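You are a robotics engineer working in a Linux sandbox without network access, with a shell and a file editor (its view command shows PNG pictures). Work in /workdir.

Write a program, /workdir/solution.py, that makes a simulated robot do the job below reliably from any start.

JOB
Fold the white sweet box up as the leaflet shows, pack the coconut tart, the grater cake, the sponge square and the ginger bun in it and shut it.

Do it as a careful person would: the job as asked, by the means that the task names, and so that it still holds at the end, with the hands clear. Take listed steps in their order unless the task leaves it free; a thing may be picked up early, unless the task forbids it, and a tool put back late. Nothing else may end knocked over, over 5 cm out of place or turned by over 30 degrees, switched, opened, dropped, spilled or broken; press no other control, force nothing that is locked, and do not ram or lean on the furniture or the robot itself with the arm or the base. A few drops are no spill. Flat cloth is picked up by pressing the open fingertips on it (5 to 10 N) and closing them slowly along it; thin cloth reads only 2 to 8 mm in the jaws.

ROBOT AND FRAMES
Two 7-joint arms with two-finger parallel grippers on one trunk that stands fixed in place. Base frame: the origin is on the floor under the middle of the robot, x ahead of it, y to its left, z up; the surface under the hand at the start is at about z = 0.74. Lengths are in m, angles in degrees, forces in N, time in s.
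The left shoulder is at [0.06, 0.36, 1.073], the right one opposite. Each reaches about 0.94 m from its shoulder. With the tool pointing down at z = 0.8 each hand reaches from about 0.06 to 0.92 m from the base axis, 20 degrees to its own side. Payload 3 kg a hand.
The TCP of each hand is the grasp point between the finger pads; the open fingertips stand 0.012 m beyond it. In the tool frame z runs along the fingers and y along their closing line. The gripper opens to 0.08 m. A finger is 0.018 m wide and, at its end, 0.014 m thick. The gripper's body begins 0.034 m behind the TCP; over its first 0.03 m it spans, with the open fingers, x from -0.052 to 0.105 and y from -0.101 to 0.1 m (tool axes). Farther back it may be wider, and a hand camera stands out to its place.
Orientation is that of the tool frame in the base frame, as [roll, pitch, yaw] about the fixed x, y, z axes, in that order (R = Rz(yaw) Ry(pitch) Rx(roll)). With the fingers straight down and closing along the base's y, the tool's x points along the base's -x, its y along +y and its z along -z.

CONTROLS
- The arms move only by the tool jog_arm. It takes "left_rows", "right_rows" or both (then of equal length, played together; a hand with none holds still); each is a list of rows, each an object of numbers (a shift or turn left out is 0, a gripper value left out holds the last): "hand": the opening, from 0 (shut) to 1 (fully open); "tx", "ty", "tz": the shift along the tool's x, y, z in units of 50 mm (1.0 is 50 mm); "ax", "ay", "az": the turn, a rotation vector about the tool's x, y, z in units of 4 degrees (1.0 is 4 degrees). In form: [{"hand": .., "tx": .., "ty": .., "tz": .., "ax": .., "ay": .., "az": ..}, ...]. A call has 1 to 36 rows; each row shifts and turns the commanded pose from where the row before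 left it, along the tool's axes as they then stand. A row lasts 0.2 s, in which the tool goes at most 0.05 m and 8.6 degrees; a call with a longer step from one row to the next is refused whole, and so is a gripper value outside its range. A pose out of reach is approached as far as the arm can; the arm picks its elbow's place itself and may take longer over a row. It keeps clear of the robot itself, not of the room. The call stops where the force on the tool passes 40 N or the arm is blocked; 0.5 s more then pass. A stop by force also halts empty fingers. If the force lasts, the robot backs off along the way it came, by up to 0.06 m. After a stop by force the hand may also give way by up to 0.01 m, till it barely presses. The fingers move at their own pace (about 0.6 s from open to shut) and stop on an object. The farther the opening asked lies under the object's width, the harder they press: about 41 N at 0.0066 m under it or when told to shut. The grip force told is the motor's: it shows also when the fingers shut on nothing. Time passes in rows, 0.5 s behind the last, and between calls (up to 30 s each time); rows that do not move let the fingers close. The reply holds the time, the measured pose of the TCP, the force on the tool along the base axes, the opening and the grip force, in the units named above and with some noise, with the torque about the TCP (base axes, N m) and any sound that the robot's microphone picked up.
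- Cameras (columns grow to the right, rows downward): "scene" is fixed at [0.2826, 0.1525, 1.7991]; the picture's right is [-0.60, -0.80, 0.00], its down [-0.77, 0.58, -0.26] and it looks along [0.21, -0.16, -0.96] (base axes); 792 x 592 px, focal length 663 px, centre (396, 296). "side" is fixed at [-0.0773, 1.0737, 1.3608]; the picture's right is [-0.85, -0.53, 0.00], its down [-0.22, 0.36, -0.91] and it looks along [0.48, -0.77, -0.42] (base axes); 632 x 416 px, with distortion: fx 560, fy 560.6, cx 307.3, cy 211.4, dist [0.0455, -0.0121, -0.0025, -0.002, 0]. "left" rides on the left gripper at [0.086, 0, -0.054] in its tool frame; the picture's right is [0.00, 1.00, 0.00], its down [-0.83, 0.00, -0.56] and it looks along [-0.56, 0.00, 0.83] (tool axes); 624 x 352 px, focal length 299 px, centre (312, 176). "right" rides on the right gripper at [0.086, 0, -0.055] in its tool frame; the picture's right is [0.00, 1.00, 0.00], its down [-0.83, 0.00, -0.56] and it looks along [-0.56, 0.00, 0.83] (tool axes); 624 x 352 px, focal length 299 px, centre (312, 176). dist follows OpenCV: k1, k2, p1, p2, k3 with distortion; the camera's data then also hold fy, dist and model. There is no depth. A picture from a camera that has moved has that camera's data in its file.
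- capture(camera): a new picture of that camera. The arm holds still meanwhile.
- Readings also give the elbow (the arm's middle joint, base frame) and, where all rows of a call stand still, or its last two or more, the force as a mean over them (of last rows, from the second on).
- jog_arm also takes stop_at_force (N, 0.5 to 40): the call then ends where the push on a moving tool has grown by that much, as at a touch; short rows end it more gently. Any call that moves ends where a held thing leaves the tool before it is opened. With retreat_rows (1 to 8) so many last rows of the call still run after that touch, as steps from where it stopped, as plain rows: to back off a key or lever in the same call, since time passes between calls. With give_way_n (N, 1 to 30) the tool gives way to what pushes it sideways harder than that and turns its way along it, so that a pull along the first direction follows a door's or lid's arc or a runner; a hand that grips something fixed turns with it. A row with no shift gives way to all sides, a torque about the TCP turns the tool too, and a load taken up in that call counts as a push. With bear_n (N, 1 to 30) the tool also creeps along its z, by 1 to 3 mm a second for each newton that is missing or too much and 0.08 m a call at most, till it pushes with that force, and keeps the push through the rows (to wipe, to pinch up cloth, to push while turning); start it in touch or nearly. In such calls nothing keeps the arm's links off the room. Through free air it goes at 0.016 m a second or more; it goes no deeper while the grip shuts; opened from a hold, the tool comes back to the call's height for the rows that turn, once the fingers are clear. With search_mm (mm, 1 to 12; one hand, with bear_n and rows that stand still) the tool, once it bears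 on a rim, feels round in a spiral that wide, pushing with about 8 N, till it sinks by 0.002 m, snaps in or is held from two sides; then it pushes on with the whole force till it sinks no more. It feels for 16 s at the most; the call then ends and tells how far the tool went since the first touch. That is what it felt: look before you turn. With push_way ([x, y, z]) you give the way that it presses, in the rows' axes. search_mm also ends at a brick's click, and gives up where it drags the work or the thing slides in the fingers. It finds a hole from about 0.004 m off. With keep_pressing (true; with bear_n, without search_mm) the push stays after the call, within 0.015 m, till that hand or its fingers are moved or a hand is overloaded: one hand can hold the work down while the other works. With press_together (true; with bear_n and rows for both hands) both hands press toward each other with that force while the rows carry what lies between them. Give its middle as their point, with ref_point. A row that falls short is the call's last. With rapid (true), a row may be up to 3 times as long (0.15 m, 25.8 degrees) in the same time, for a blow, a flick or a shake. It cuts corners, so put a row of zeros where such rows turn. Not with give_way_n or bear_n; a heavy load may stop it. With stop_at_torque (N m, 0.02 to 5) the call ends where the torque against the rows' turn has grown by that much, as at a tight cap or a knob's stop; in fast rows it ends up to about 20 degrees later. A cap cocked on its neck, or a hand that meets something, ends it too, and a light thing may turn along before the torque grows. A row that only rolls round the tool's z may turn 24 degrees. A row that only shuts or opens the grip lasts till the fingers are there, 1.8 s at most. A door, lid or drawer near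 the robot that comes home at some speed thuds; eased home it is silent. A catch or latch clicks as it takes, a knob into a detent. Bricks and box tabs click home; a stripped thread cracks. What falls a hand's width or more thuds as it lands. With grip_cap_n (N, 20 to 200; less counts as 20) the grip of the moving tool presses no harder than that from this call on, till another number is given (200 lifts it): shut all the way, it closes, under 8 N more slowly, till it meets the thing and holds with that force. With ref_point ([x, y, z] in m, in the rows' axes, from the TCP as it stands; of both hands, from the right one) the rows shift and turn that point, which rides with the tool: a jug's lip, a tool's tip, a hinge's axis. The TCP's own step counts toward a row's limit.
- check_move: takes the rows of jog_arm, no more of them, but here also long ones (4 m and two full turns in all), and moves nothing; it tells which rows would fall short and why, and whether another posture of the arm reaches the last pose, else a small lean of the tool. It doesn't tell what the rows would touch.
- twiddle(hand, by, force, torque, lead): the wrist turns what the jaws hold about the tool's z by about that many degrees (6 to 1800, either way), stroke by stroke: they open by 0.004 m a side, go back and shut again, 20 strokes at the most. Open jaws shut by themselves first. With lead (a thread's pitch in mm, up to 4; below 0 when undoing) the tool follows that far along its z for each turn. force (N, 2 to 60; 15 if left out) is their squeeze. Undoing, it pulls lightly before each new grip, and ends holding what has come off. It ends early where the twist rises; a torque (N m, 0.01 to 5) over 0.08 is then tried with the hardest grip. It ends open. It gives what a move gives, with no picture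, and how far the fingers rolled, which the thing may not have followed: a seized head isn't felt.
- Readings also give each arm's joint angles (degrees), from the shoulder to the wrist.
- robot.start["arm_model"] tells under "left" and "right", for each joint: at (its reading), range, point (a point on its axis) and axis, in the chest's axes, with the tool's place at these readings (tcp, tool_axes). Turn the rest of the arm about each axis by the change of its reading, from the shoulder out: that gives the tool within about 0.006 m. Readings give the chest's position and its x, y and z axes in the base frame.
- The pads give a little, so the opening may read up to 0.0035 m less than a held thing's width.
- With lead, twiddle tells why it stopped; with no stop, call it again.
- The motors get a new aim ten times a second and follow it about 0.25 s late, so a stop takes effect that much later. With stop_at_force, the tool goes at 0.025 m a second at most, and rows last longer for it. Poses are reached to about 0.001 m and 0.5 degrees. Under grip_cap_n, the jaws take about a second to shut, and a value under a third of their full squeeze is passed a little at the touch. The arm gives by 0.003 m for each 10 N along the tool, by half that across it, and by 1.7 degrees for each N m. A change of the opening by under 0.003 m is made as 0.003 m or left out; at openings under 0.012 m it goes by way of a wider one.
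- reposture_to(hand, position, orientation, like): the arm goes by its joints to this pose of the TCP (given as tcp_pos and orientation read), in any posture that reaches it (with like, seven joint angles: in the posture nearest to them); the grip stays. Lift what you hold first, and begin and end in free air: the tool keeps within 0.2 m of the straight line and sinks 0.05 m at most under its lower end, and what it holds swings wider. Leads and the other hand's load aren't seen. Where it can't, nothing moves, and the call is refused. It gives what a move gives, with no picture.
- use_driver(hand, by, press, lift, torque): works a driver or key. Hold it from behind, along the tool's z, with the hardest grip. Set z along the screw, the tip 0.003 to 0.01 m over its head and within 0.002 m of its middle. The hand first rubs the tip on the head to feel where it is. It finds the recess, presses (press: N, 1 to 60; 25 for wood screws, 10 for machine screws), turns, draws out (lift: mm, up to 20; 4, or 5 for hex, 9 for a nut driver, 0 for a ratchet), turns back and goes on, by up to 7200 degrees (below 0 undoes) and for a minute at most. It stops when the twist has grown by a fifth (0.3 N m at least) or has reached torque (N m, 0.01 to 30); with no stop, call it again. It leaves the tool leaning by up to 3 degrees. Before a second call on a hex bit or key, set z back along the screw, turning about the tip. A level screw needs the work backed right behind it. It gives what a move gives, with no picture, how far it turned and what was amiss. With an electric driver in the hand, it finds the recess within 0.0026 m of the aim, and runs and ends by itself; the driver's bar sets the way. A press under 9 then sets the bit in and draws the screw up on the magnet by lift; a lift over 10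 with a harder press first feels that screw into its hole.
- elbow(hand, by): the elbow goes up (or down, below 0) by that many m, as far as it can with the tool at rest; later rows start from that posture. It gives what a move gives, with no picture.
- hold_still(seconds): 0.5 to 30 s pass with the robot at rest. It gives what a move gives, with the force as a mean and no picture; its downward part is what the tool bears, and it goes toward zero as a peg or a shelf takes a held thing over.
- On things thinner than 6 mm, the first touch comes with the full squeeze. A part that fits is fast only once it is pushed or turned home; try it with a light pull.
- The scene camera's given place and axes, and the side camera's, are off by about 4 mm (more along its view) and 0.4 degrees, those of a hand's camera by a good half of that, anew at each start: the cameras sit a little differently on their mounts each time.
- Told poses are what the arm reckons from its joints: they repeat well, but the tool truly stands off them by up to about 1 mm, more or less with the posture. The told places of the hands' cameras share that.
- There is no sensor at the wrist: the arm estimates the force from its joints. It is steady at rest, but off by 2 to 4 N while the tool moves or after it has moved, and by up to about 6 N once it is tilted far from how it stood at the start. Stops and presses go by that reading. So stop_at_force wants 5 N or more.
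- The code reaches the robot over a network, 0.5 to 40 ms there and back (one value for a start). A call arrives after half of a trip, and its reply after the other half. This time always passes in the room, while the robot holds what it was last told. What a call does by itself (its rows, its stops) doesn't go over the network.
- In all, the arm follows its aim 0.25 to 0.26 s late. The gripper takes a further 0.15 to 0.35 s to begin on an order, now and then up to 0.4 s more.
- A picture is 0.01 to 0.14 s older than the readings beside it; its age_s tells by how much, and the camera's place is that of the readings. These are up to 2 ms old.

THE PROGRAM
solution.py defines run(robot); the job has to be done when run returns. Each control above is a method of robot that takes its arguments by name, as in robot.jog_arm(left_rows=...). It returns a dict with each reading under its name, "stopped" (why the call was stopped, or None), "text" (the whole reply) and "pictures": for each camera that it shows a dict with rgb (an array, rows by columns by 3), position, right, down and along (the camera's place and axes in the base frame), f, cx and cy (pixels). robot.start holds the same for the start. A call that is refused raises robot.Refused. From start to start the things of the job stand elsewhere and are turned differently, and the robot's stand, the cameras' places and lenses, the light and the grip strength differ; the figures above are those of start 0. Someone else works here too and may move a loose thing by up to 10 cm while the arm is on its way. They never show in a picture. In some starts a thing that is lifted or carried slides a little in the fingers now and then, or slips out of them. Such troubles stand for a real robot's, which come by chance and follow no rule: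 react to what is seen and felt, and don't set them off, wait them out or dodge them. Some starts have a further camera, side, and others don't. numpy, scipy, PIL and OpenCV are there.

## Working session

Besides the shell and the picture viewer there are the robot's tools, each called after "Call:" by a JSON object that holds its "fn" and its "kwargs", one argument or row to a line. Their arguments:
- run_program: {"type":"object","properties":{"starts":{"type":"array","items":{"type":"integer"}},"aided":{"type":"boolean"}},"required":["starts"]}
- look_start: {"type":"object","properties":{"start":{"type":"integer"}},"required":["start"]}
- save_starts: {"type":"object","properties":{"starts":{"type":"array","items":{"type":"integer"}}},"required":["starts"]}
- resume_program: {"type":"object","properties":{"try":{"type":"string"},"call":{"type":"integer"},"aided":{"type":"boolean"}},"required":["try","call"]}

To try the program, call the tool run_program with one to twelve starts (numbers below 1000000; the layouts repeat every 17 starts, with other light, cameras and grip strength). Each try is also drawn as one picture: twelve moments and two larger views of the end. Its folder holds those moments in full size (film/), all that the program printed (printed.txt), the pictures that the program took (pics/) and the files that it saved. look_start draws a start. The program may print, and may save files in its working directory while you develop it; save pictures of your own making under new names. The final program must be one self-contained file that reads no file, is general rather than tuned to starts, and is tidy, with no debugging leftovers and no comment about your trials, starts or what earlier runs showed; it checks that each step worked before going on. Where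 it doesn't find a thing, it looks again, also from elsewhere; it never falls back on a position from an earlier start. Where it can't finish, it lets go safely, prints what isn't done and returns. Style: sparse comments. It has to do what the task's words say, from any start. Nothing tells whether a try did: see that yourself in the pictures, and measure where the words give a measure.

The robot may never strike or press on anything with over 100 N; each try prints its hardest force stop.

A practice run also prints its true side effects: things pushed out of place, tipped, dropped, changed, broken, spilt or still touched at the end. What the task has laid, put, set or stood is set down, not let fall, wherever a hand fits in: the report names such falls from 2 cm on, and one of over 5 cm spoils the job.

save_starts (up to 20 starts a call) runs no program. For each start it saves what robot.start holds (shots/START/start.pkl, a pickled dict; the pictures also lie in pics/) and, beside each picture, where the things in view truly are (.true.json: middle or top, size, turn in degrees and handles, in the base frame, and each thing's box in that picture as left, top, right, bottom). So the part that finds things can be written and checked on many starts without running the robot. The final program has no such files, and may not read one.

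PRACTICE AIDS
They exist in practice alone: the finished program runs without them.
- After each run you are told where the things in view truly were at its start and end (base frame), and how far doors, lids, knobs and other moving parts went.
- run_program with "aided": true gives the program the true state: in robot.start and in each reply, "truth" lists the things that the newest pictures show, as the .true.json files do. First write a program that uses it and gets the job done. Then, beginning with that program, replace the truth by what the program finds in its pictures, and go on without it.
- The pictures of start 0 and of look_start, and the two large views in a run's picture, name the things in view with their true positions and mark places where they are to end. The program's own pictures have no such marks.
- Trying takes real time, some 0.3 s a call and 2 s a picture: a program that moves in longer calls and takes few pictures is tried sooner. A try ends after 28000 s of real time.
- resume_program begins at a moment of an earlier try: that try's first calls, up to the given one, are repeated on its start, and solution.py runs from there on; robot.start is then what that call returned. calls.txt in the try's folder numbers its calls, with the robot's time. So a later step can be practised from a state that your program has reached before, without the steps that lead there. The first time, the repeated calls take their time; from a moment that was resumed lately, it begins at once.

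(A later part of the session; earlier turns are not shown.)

```bash
cd /workdir && sed -n 640,870p src/d_steps.py
```

```text
        """Push a side so far over that it rests upright."""
        name = SIDES[s] + ' side'
        self.worked, start = [name], min(self.angles[name] + 18, 89)
        ways = overfold_ways(s, start)
        hand, yaw = self.begin(ways)
        self.grip(hand, 0)
        self.go(hand, ways[yaw][1], step=25)
        self.go(hand, *[overfold_pose(s, yaw, a) for a in span(start - 10, 146, 10)], step=10)
        for a in span(146, 167, 2.5):
            if self.lag(hand)[2] < 8.3 and self.height(hand) > 34.8:
                self.go(hand, overfold_pose(s, yaw, a))
        self.wait(4)
        self.st('over', hand)  #D
        height = self.height(hand)
        back = [overfold_pose(s, yaw, a) for a in span(160, 88, 10)]
        self.go(hand, *back, moved(back[-1], 8 * s), step=15)
        self.shift(hand, dz=60)
        self.expect(name, 86)
        for end in ENDS.values():
            self.expect(f'{SIDES[s]} {end} ear', -10, 6)
        self.check(name, 76, 100, hand, self.holder)
        if height > 36.5:
            raise Trouble(f'the {name} did not go far enough over')

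    def fold_ear(self, s, e):
        name, top = f'{SIDES[s]} {ENDS[e]} ear', EAR_TOP[e]
        self.worked = [name]
        a = self.angles[name]
        hand, (roll, upright) = self.begin(ear_ways(s, e, a, self.angles[SIDES[s] + ' side']))

        def turn(a, b):
            self.go(hand, *[ear_pose(s, e, roll, c, upright) for c in span(a, b, 8)], turn=8.3)

        self.seize(hand, ear_pose(s, e, roll, a, upright), opening=36)
        turn(a - 5, top)
        self.wait(3)
        self.st('ear', hand)  #D
        self.feel(hand)
        turn(top, 0.59 * top)
        self.let_go(hand, 60)
        self.expect(name, 0.59 * top - 3)
        self.check(name, 0.59 * top - 18, 0.59 * top + 15, hand, self.holder)

    def fold_front(self):
        self.make_room(TRAY_SPOT, 'front', 'lid')
        self.hold_down('front', depth=7)
        for s in SIDES:
            self.once(self.fold_ear, s, -1)
        if self.angles['front'] < 22:
            self.raise_front()
        self.worked = ['front', 'top', 'inner', 'far front ear', 'near front ear']
        front, bend = self.angles['front'], self.angles['top'] + self.angles['inner']
        hand, roll = self.roll_front(front, bend) if front < 80 and bend < 98 else self.gather_front()
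        try:
            self.lock_front(hand, roll)
        except Trouble:
            # the strip springs back and would wedge between half-open jaws
            self.angles.update(front=50, top=48, inner=60)
            self.grip(hand, 36)
            self.go(hand, front_wall(roll, -55, 16), width=76, step=8)
            raise
        self.let_go(hand, 100)
        for name in (*self.worked, 'far side', 'near side'):
            self.expect(name, 89.5, 1)

    def bend_strip(self, hand, roll):
        """Lift the strip by its end and bend it far back while the wall still lies on the table."""
        crease = front_end(roll)
        for _ in range(6):
            if self.angles['top'] + self.angles['inner'] > 16:
                break
            held = self.stroke(hand, crease, 68)
            self.expect('top', 21 if held else 4)
            self.expect('inner', 1 if held else 0, 1)
            self.look(hand, self.holder, loose=['top'])
        else:
            raise Trouble('the front strip slips off the pad')
        self.flip(hand, crease, self.angles['top'] + self.angles['inner'])
        self.lead(hand, roll, FLIPPED, TOP_SET, FLIPPED)
        self.grip(hand, 32)
        self.angles.update(front=0, top=54, inner=6)

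    def raise_front(self):
        """Stand the wall up by its strip; only a deep grip bears the twist."""
        self.worked = ['front', 'top']
        hand, roll = self.begin(front_ways())
        if self.angles['top'] + self.angles['inner'] < 45:
            self.bend_strip(hand, roll)
        start = V(self.angles['front'], self.angles['top'] + self.angles['inner'], 0, 25)
        self.seize(hand, end_pose(roll, *start))
        self.lead(hand, roll, start, WALL_SET, EASED)
        self.let_go(hand, 64)
        for name, a in (('front', 35), ('top', 46), ('inner', 5), ('far side', 84), ('near side', 84),
                        ('far front ear', 62), ('near front ear', 62)):
            self.expect(name, a, 4)
        self.check('front', 22, 70, *CAMERAS, loose=['top'])

    def lead(self, hand, roll, start, bent, end):
        """Bend the held strip, let its creases take a set and ease it back."""
        for a, b, pause in ((start, bent, 3), (bent, end, 0.5)):
            self.go(hand, *[end_pose(roll, *(a + (b - a) * t)) for t in span(0, 1, 0.085)], step=8, turn=5)
            self.wait(pause)
            self.st('led', hand)  #D
            self.feel(hand, slant=8)

    def ease(self, hand, pose, width=None):
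        """Push the strip to a pose; where it catches on the ears, let them slip back and push again."""
        for _ in range(4):
            self.go(hand, pose, width=width, step=6, turn=4)
            self.st('roll', hand)  #D
            if self.lag(hand)[2] < 7.5:
                return
            self.shift(hand, 0, -8, 12, step=6)
            self.st('eased', hand)  #D
        raise Trouble('the strip catches on the ears')

    def roll_front(self, front, bend):
        ways = roll_ways(front, bend)
        hand, roll = self.begin(ways)
        self.grip(hand, 52)
        self.go(hand, ways[roll][1], step=20)
        for stage in ROLL_OVER:
            if sum(stage) > front + bend:
                self.ease(hand, roll_pose(roll, *stage))
        for v, z, width, lean in HOOK_DOWN:
            self.ease(hand, hook_pose(roll, v, z, width, lean), width)
        return hand, roll

    def gather_front(self):
        ways = gather_ways()
        hand, roll = self.begin(ways)
        self.grip(hand, 76)
        self.go(hand, *ways[roll][1:3], step=8)
        self.st('gather', hand)  #D
        for width, z, lean in ((62, 40, 12), (48, 38, 10), (36, 30, 0)):
            self.go(hand, hook_pose(roll, -91, z, width, lean), width=width, step=5)
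            self.st('gather', hand)  #D
        return hand, roll

    def lock_front(self, hand, roll):
        """Pinch the wall together; held lightly, its tabs stand over their slots, and the palm presses them home."""
        self.go(hand, front_wall(roll, -74, 17), step=4)
        self.st('hooked', hand)  #D
        self.let_go(self.holder)
        for z in (16, 11, 10, 10, 10, 10, 10, 10):
            self.go(hand, front_wall(roll, -83.5, z), step=3)
            self.grip(hand, 0)
            self.wait(2)
            self.st('pinched', hand)  #D
            self.feel(hand, 8, 25)
            shut = self.width(hand) < 10.5
            self.grip(hand, self.width(hand) + 5)
            if shut:
                break
        for width in (8.3, 7.8, 7.2, 8.6, 6.5, 8, 5.5, 7.5, 9, 7):
            self.go(hand, front_wall(roll, -83.5, 12), step=3)
            self.grip(hand, width)
            self.wait(1)
            self.st('light', hand)  #D
            for z in (8, 5, 3, 1):
                if self.lag(hand)[2] < 7:
                    self.go(hand, front_wall(roll, -83.5, z), step=3)
            self.st('palm', hand)  #D
            self.grip(hand, 14)
            if self.clicks >= 2:
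                break
        else:
            raise Trouble('the tabs do not click')
        self.go(hand, front_wall(roll, -83.5, 0), step=3)
        self.st('top', hand)  #D

    def fold_lid_parts(self):
        self.make_room(LID_SPOT, 'lid', 'bend')
        plan = self.pair('lid')[0]
        hand, self.grasp = self.arrive(plan), plan.poses[1]
        self.seize(hand, self.grasp, 9, 34)
        self.holder = hand
        try:
            self.once(self.fold_flap)
            for s in SIDES:
                self.once(self.fold_wing, s)
            self.raise_lid(100)
        except Trouble:
            self.let_go(OTHER[hand])
            self.go(hand, self.grasp, step=8, turn=4)
            raise
        self.let_go(hand)

    def tip(self, a, b):
        self.go(self.holder, *[tipped(self.grasp, t, t if max(a, b) > 15 else 1) for t in span(a - 0.1, b, 5)], turn=4)

    def fold_flap(self):
        """Stand the back wall up by the flap; lay it down again to bend the flap over."""
        self.worked = ['back', 'lid', 'flap']
        back, lid, bend = (self.angles[name] for name in self.worked)
        tip = max(0, 30 - back - lid)
        back -= tip / 10
        hand, roll = self.begin(flap_ways(back, lid, bend, tip))
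        crease = flap(roll)
        self.tip(0, tip)
        self.seize(hand, flap_pose(roll, back, lid, bend, tip), opening=76, back=50)
        steps, start = span(0, 1, 0.05), V(back, lid, bend)
        self.move({self.holder: [tipped(self.grasp, tip * (1 - t), tip * (1 - t)) for t in steps],
                   hand: [flap_pose(roll, *(start + (UPRIGHT - start) * t), tip * (1 - t)) for t in steps]}, step=20)
        self.wait(1)
        self.st('back up', *HANDS)  #D
        self.feel(hand)
        self.go(hand, *[flap_pose(roll, *(UPRIGHT * (1 - t) + V(0, 0, 70 * t))) for t in steps[:-1]], step=20)
        self.go(hand, crease.pinch(70, 15), step=6)
        self.swing(hand, crease, 70, 122, 15)
        self.st('122', *HANDS)  #D
        self.feel(hand)
        self.shift(hand, dz=-4, step=3)
        self.go(hand, crease.lay(124, -32, 3, 8, 25), width=8, step=3)
        self.go(hand, crease.lay(132, -31, 4, 8, 28), crease.lay(142, -26, 5, 8, 29), step=3)
        self.go(hand, crease.lay(150, -12, 5, 16, 29), *[crease.lay(a, 0, 4, 16, 29) for a in span(150, 170, 6)],
                width=16, step=4)
        self.wait(4)
        self.st('flat', hand)  #D
        self.go(hand, *[crease.lay(a, 0, 0, 16, 29) for a in span(170, 135, 12)], step=6)
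        self.shift(hand, dz=100, step=15)
        for name, a in (('flap', 100), ('back', 4), ('lid', 0)):
            self.expect(name, a, 4)
        self.check('flap', 88, 125, hand, 'scene')

    def fold_wing(self, s):
        """With the tray tipped the wing is off the table; the jaws close on it as the tray comes down."""
        name = SIDES[s] + ' wing'
        self.worked = [name]
        hand, roll = self.begin(wing_ways(s))
        crease = wing(s, roll)
```

```bash
cd /workdir && cat src/a_core.py
```

```text
"""Fold the sweet box, pack the four sweets and shut it.

Lengths are in mm, angles in degrees. Poses are (point, axes) pairs in the work frame: its origin is
on the table under the middle of the box's base, u runs across the blank, v toward the lid.
"""
from contextlib import suppress
from itertools import cycle, islice

import cv2
import numpy as np
from scipy.linalg import block_diag, cholesky
from scipy.spatial.transform import Rotation

HANDS = ('left', 'right')
CAMERAS = ('scene', *HANDS)
OTHER = {'left': 'right', 'right': 'left'}
SHORT_OF_IT = 'a pose was out of reach'


class Trouble(Exception):
    """A step did not go as planned."""


class OutOfReach(Trouble):
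    """An arm fell short of a pose."""


def V(*a):
    return np.array(a, float)


def sind(a):
    return np.sin(np.radians(a))


def cosd(a):
    return np.cos(np.radians(a))


def spin(axis, a):
    """The turn about a unit axis, by one angle or by each of many."""
    K, a = np.cross(np.eye(3), axis), np.asarray(a, float)[..., None, None]
    return np.eye(3) + sind(a) * K + (1 - cosd(a)) * (K @ K)


def Rx(a):
    return spin((1, 0, 0), a)


def Ry(a):
    return spin((0, 1, 0), a)


def Rz(a):
    return spin((0, 0, 1), a)


def span(a, b, step):
    """Even steps from a to b, without a."""
    return np.linspace(a, b, int(np.ceil(abs(b - a) / step)) + 1)[1:]


def tool(yaw, lean=0.0, roll=0.0):
    """Fingers down, closing along yaw + 90; the hand leans toward yaw, then rolls about the fingers."""
    return Rz(yaw) @ Ry(lean) @ np.diag([-1.0, 1.0, -1.0]) @ Rz(roll)


def at(point, offset, R):
    """The pose that puts the tool's point `offset` on `point`."""
    return V(*point) - R @ V(*offset), R


def moved(pose, du=0.0, dv=0.0, dz=0.0):
    return pose[0] + V(du, dv, dz), pose[1]


def about(pose, point, R):
    return V(*point) + R @ (pose[0] - V(*point)), R @ pose[1]


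def between(a, b, n):
    turn = Rotation.from_matrix(a[1].T @ b[1]).as_rotvec()
    return [(a[0] + (b[0] - a[0]) * t, a[1] @ Rotation.from_rotvec(turn * t).as_matrix())
            for t in np.arange(1, n + 1) / n]


def pieces(a, b, step, turn):
    angle = np.degrees(Rotation.from_matrix(a[1].T @ b[1]).magnitude())
    return max(1, int(np.ceil(max(np.linalg.norm(b[0] - a[0]) / step, angle / turn) - 1e-6)))


# ---------------------------------------------------------------- arm model (the left arm mirrors the right)

LINKS = [(0, 0, 0), (0, 0, -90), (0, 316, 90), (82.5, 0, 90), (-82.5, 384, -90), (0, 0, 90), (88, 0, 90)]
SIGN = V(1, 1, 1, -1, 1, -1, 1)
ZERO = V(0, 0, 0, 0, 0, 180, 45)
LOW = V(-164, -99, -164, 6, -164, -33, -209)
HIGH = V(164, 99, 164, 174, 164, 179, 119)
SHOULDER = V(60, -360, 1073)
MIRROR = {'left': V(1, -1, 1), 'right': V(1, 1, 1)}
FLANGE = np.block([[Rz(135), V(0, 0, 207)[:, None]], [V(0, 0, 0, 1)]])
PARK = V(-35, -5, 0, 125, 0, 55, -35)
CAPSULES = [(1, (0, 0, -70), (0, 0, 70), 62), (1, (0, 0, 0), (0, -190, 0), 60), (2, (0, 0, -120), (0, 0, -70), 58),
            (2, (0, 0, -70), (82, 55, 0), 56), (3, (0, 0, -58), (0, 0, 58), 56), (3, (0, 0, 55), (-82, 75, 0), 56),
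            (4, (0, 0, -300), (0, 0, -220), 57), (4, (0, 15, -215), (0, 55, -150), 50),
            (4, (0, 70, -150), (0, 90, -20), 34), (4, (0, 45, 0), (0, 82, 0), 50), (5, (0, 0, -10), (0, 0, 15), 50),
            (5, (20, 0, 10), (88, 0, 5), 48), (5, (88, -25, 0), (88, 45, 0), 47), (6, (0, 0, 50), (0, 0, 75), 46),
            (6, (30, 30, 82), (58, 58, 82), 27), (7, (0, -75, -95), (0, 75, -95), 32),
            (7, (0, -78, -58), (0, 78, -58), 26), (7, (88, 0, -55), (30, 0, -88), 20),
            (7, (-38, 0, -58), (-38, 0, -75), 22), (7, (0, -40, -3), (0, 40, -3), 15)]
BALLS = np.array([(link, *(V(*a) + (V(*b) - a) * t), 1, r) for link, a, b, r in CAPSULES
                  for t in np.linspace(0, 1, int(np.linalg.norm(V(*b) - a) / (0.8 * r)) + 2)])
BALL_LINK, BALL_R = BALLS[:, 0].astype(int), BALLS[:, 5]


def frames(q):
    t = np.radians(q * SIGN + ZERO)
    T = np.eye(4)
    T[:3, 3] = SHOULDER
    out = []
    for i, (a, d, twist) in enumerate(LINKS):
        c, s, ca, sa = np.cos(t[..., i]), np.sin(t[..., i]), cosd(twist), sind(twist)
        o = 0 * c
        A = np.stack([c, -s, o, o + a, s * ca, c * ca, o - sa, o - d * sa,
                      s * sa, c * sa, o + ca, o + d * ca, o, o, o, o + 1], -1)
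        T = T @ A.reshape(*c.shape, 4, 4)
        out.append(T)
    return np.stack(out + [T @ FLANGE], -3)


def mirrored(hand, pose):
    m = MIRROR[hand]
    return pose[0] * m, pose[1] * np.outer(m, m)


def tool_pose(hand, q):
    T = frames(q)[7]
    return mirrored(hand, (T[:3, 3], T[:3, :3]))


def screws(hand, q):
    """For each joint, the turn w and shift v for one degree: a point p of the hand goes by w x p + v."""
    F, m = frames(q)[:7], MIRROR[hand]
    w = np.radians(F[:, :3, 2] * SIGN[:, None] * m * m.prod())
    return np.hstack([w, np.cross(F[:, :3, 3] * m, w)])


def follow(hand, q, pose, rounds):
    """Least joint change from each posture in q to the pose, and how far each ends from it."""
    p, R = mirrored(hand, pose)
    for _ in range(rounds):
        F = frames(q)
        axes, tcp = F[:, :7, :3, 2] * SIGN[:, None], F[:, 7:, :3, 3]
        miss = np.hstack([(p - tcp[:, 0]) / 200,
                          Rotation.from_matrix(R @ F[:, 7, :3, :3].transpose(0, 2, 1)).as_rotvec()])
        J = np.concatenate([np.cross(axes, tcp - F[:, :7, :3, 3]) / 200, axes], 2)
        dq = (J @ np.linalg.solve(J.transpose(0, 2, 1) @ J + 1e-4 * np.eye(6), miss[..., None]))[..., 0]
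        dq *= np.minimum(1, 0.4 / (np.abs(dq).max(1, keepdims=True) + 1e-9))
        q = np.clip(q + np.degrees(dq), LOW, HIGH)
    return q, 200 * np.linalg.norm(miss, axis=1)


def balls(hand, q):
    F = frames(np.asarray(q, float))[..., BALL_LINK, :3, :]
    return np.einsum('...ij,...j->...i', F, BALLS[:, 1:5]) * MIRROR[hand]


def arm_gap(A, B):
    """Least distance between two arms, each given by its balls."""
    d = (A * A).sum(-1)[..., :, None] + (B * B).sum(-1)[..., None, :] - 2 * A @ np.swapaxes(B, -1, -2)
    return (np.sqrt(np.maximum(d, 0)) - BALL_R[:, None] - BALL_R).min((-1, -2))


def block_gap(P, blocks):
    """Distance from each point to the nearest of some blocks (centre, axes, half sizes)."""
    gap = np.full(P.shape[:-1], 1e3)
    for centre, axes, half in blocks:
        d = np.abs((P - centre) @ axes) - half
        gap = np.minimum(gap, np.linalg.norm(np.maximum(d, 0), axis=-1) + np.minimum(d.max(-1), 0))
    return gap


def solid_gap(P, blocks):
    """Least distance from an arm to some blocks and to the robot's columns."""
    foot = np.stack([P[..., 0] - SHOULDER[0], np.abs(P[..., 1]) + SHOULDER[1],
                     np.maximum(P[..., 2] - SHOULDER[2], 0)], -1)
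    column = np.where(BALL_LINK >= 4, np.linalg.norm(foot, axis=-1) - 145, 1e3)
    return (np.minimum(column, block_gap(P, blocks)) - BALL_R).min(-1)


class Plan:
    """One way for a hand to go through a list of poses; room is the least margin on the way."""

    def __init__(self, hand, key, poses, path, body, room, cost):
        self.hand, self.key, self.poses, self.path, self.body = hand, key, poses, path, body
        self.room, self.cost = room, cost


class Arms:
    """Moves the two arms in the work frame."""

    def __init__(self, robot):
        self.robot, self.last = robot, robot.start
        self.table, self.spot = 740.0, V(0, 0, 0)
        self.things, self.clicks = {}, 0
        self.barred, self.begun = {h: [] for h in HANDS}, dict.fromkeys(HANDS, PARK)
        self.fix = {camera: np.zeros(13) for camera in CAMERAS}
        self.aim = {h: self.measured(h) for h in HANDS}

    @property
    def origin(self):
        return V(*self.spot[:2], self.table)

    @property
    def axes(self):
        return Rz(self.spot[2])

    def blocks(self, but=()):
        """What stands on the table."""
        return [block for name, block in self.things.items() if name not in but]

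    def measured(self, hand):
        axes = Rotation.from_euler('xyz', self.last[hand + '_orientation'], degrees=True).as_matrix()
        return 1000 * V(*self.last[hand + '_tcp_pos']), axes

    def joints(self, hand):
        return V(*self.last[hand + '_joint angles'])

    def width(self, hand):
        return 1000 * self.last[hand + '_width']

    def force(self, hand):
        return self.axes.T @ V(*self.last[hand + '_ft_force'])

    def world(self, pose):
        return self.origin + self.axes @ pose[0], self.axes @ pose[1]

    def local(self, pose):
        return self.axes.T @ (pose[0] - self.origin), self.axes.T @ pose[1]

    def true(self, hand, pose, sign=1, q=None):
        """Where the tool truly is at a pose that the arm tells; with sign -1, the other way round."""
        w, v = np.split(sign * self.fix[hand][6:] @ screws(hand, self.joints(hand) if q is None else q), 2)
        return pose[0] + np.cross(w, pose[0]) + v, Rotation.from_rotvec(w).as_matrix() @ pose[1]

    def pose(self, hand):
        return self.local(self.true(hand, self.aim[hand]))

    def lag(self, hand):
        """How far the tool is pushed off its aim."""
        return self.axes.T @ (self.measured(hand)[0] - self.aim[hand][0])

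    def height(self, hand):
        return (self.pose(hand)[0] + self.lag(hand))[2]

    def call(self, name, **arguments):
        try:
            reply = getattr(self.robot, name)(**arguments)
        except self.robot.Refused as refusal:
            raise Trouble(f'{name} was refused: {refusal}') from None
        self.last = {**self.last, **reply}
        self.clicks += sum(line.count('click') for line in reply['text'].splitlines() if line.startswith('heard'))
        return reply

    def wait(self, seconds):
        self.call('hold_still', seconds=seconds)

    def move(self, ways, step=40, turn=7, widths=None):
        """Take each hand through its list of poses; a stop for a lost hold is left to the next check of the grip."""
        ways, widths = {h: [self.true(h, self.world(p), -1) for p in way] for h, way in ways.items()}, widths or {}
        for _ in range(5):
            path, fault = self.split(ways, step, turn), None
            while path and not fault:
                fault = self.jog(path[:36], widths)
                path = path if fault else path[36:]
            if not fault:
                return
            if 'left the tool' not in fault and fault != SHORT_OF_IT:
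                break
            ways = {h: [poses[h] for poses in self.remainder(path)] for h in ways}
            widths = {h: width for h, width in widths.items() if not width or abs(self.width(h) - width) > 3}
        if fault != SHORT_OF_IT:
            raise Trouble(fault)
        for hand in ways:
            self.barred[hand].append(self.begun[hand])
        raise OutOfReach(fault)

    def split(self, ways, step, turn):
        """Short straight pieces that the hands go through together."""
        ways, path = {h: [self.aim[h], *way] for h, way in ways.items()}, []
        for i in range(1, max(map(len, ways.values()))):
            legs = [(way[min(i - 1, len(way) - 1)], way[min(i, len(way) - 1)]) for way in ways.values()]
            n = max(pieces(*leg, step, turn) for leg in legs)
            path += [dict(zip(ways, poses)) for poses in zip(*[between(*leg, n) for leg in legs])]
        return path

    def remainder(self, path):
        """What is left of a path from where the hands have stopped."""
        left = [sum(pieces(self.aim[h], pose, 0.1, 0.1) for h, pose in poses.items()) for poses in path[:36]]
        return path[min(int(np.argmin(left)) + 1, len(path) - 1):]

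    def jog(self, path, widths):
        rows = {h + '_rows': [] for h in path[0]}
        for poses in path:
            for h, (p, R) in poses.items():
                p0, R0 = self.aim[h]
                row = np.r_[R0.T @ (p - p0) / 50, Rotation.from_matrix(R0.T @ R).as_rotvec(degrees=True) / 4]
                row = dict(zip(('tx', 'ty', 'tz', 'ax', 'ay', 'az'), map(float, row)))
                rows[h + '_rows'].append({**row, 'hand': float(widths[h]) / 80} if h in widths else row)
                self.aim[h] = p, R
        try:
            reply = self.call('jog_arm', **rows)
            fault = reply['stopped'] or ('out of reach' in reply['text'] and SHORT_OF_IT)
        except Trouble as trouble:
            fault = str(trouble)
        if fault:
            self.aim.update({h: self.measured(h) for h in path[0]})
        return fault

    def go(self, hand, *poses, width=None, **pace):
        self.move({hand: poses}, widths=None if width is None else {hand: width}, **pace)

    def shift(self, hand, du=0.0, dv=0.0, dz=0.0, **pace):
        self.go(hand, moved(self.pose(hand), du, dv, dz), **pace)

    def grip(self, hand, width):
        with suppress(OutOfReach):
            self.go(hand, self.pose(hand), width=width)

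    def plans(self, hand, variants, near=()):
        """All workable postures for each variant, a list of poses under some key; earlier ones are preferred."""
        found, blocks = [], self.blocks(but=('tray', 'lid', *near))
        for rank, (key, poses) in enumerate(variants.items()):
            way = [self.world(p) for p in poses]
            x, y, _ = way[0][0] * MIRROR[hand] - SHOULDER
            seeds = [(np.degrees(np.arctan2(y, x)) - 0.7 * swivel, 35, swivel, 100, 0, 50, roll)
                     for swivel in (-75, -50, -25, 0, 25, 50, 75) for roll in (-160, -45, 70)]
            q, miss = follow(hand, np.vstack([seeds, self.joints(hand)]), way[0], 22)
            q = q[miss < 1]
            for posture in self.barred[hand]:
                q = q[np.abs(q - posture).max(1) > 15]
            q = q[np.unique(np.round(q / 8), axis=0, return_index=True)[1]]
            if not len(q):
                continue
            path, worst = [q], np.zeros(len(q))
            for a, b in zip(way, way[1:]):
                for pose in between(a, b, pieces(a, b, 70, 20)):
                    q, miss = follow(hand, q, pose, 4)
                    path.append(q)
                    worst = np.maximum(worst, miss)
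            path = np.stack(path, 1)
            body = balls(hand, path)
            slack = np.minimum(path - LOW, HIGH - path).min(-1)
            spare = np.interp(path[..., 3], (32, 41, 48, 70), (0, 4, 16, 60))
            low = (body[..., 2] - BALL_R)[..., BALL_LINK < 7].min(-1) - self.table - 50
            room = np.minimum.reduce([4 * (slack - 2), spare, low, 2 * solid_gap(body, blocks)]).min(1)
            change = np.abs(path[:, 0] - self.joints(hand)) @ V(1, 1, 1, 1, 1, 1, 0.4)
            cost = min(2, 12 / len(variants)) * rank + 0.03 * change + 0.04 * np.abs(path[:, 0, [2, 4]]).sum(1)
            found += [Plan(hand, key, poses, *f) for f, w in zip(zip(path, body, room, cost), worst) if w < 1]
        return sorted((p for p in found if p.room > 0), key=lambda p: -self.merit(p.room, p.cost))

    @staticmethod
    def merit(room, cost):
        return min(room, 40) - cost

    def choose(self, variants, hands=HANDS, busy=False, near=()):
        """The best plan for a job of one hand; with busy, the other hand has to stay where it is."""
        found = []
        for hand in hands:
            there = balls(OTHER[hand], self.joints(OTHER[hand]) if busy else PARK)
            for plan in self.plans(hand, variants, near):
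                plan.room = min(plan.room, arm_gap(plan.body, there).min() - 10)
                found += [plan] * int(plan.room > 0)
        if not found:
            raise Trouble('no posture reaches the work')
        return max(found, key=lambda p: self.merit(p.room, p.cost))

    def choose_pair(self, hand, own, *others, together=False):
        """The best plans for one hand that holds the work and for each job of the other hand meanwhile."""
        holds = self.plans(hand, own)
        jobs = [self.plans(OTHER[hand], variants) for variants in others if holds]
        best, top = None, -np.inf
        for hold in holds:
            if self.merit(hold.room, hold.cost) <= top:
                break
            works = [self.partner(hold, plans, together) for plans in jobs]
            room = min([hold.room] + [room for room, _ in works])
            merit = self.merit(room, hold.cost + np.mean([work.cost for _, work in works])) if room > 0 else -np.inf
            if merit > top:
                best, top = (room, [hold] + [work for _, work in works]), merit
        if best is None:
            raise Trouble('no two postures reach the work together')
        for plan in best[1]:
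            plan.room = best[0]
        return best[1]

    def partner(self, hold, plans, together):
        """Which of the plans goes best with the other hand's, and the room that they leave."""
        def moments(plan):
            return plan.body[np.linspace(0, len(plan.body) - 1, 5).round().astype(int)]

        best, top = (0, None), -np.inf
        for plan in plans:
            if self.merit(plan.room, plan.cost) <= top:
                break
            gap = arm_gap(moments(plan), moments(hold)) if together else arm_gap(plan.body, hold.body[-1])
            room = min(plan.room, gap.min() - 10)
            if room > 0 and self.merit(room, plan.cost) > top:
                best, top = (room, plan), self.merit(room, plan.cost)
        return best

    def route(self, hand, goal):
        """Postures to pass on the way to goal, and the least clearance."""
        start, other = self.joints(hand), balls(OTHER[hand], self.joints(OTHER[hand]))
        t = np.linspace(0, 1, 13)[:, None]

        def offset(q, dy, dz):
            p, R = tool_pose(hand, q)
            return follow(hand, q[None], (p + V(0, -dy, dz) * MIRROR[hand], R), 8)[0][0]

        def clearance(way):
            P = balls(hand, np.vstack([a + (b - a) * t for a, b in zip(way, way[1:])]))
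            gaps = arm_gap(P, other) - 10, solid_gap(P, self.blocks())
            return min(g.min() + max(0, 25 - min(g[0], g[-1])) for g in gaps)

        ways = [[], [offset((start + goal) / 2, 0, 100)], [offset(start, 0, 120), offset(goal, 0, 120)],
                [offset(start, 150, 30), offset(goal, 150, 30)], [PARK],
                [offset(start, 0, 150), PARK, offset(goal, 0, 150)],
                [offset(start, 150, 80), PARK, offset(goal, 150, 80)]]
        rated = [(way + [goal], clearance([start] + way + [goal])) for way in ways]
        return max(rated, key=lambda r: min(r[1], 20) - len(r[0]))

    def travel(self, hand, goal, pose=None):
        """Go through free air to a posture, and to the pose that goes with it."""
        way, clearance = self.route(hand, goal)
        if clearance < 0:
            raise Trouble('no clear way for the arm')
        for q in way:
            start = self.joints(hand)
            n = int(np.abs((q - start) * V(1, 1, 1, 1, 1, 1, 0.3)).max() // 70) + 1
            for k in range(1, n + 1):
                like = start + (q - start) * k / n
                last = pose and q is goal and k == n
                p, R = self.true(hand, self.world(pose), -1, like) if last else tool_pose(hand, like)
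                try:
                    reply = self.call('reposture_to', hand=hand, position=(p / 1000).tolist(), like=like.tolist(),
                                      orientation=Rotation.from_matrix(R).as_euler('xyz', degrees=True).tolist())
                finally:
                    self.aim[hand] = self.measured(hand)
                if reply['stopped']:
                    raise Trouble(reply['stopped'])
                self.aim[hand] = p, R

    def park(self, hand):
        if np.abs(self.joints(hand) - PARK).max() > 5:
            self.travel(hand, PARK)

    def park_both(self):
        for hand in sorted(HANDS, key=lambda hand: -self.route(hand, PARK)[1]):
            self.park(hand)

    def start(self, plan, busy=False):
        """Bring the hand to the plan's first pose, with the other hand out of its way unless that is busy."""
        other = OTHER[plan.hand]
        if not busy and (arm_gap(plan.body, balls(other, self.joints(other))).min() < 60
                         or self.route(plan.hand, plan.path[0])[1] < 20):
            self.park(other)
        self.begun[plan.hand] = plan.path[0]
        try:
            self.travel(plan.hand, plan.path[0], plan.poses[0])
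        except Trouble:
            self.barred[plan.hand].append(plan.path[0])
            raise
        return plan.hand
```

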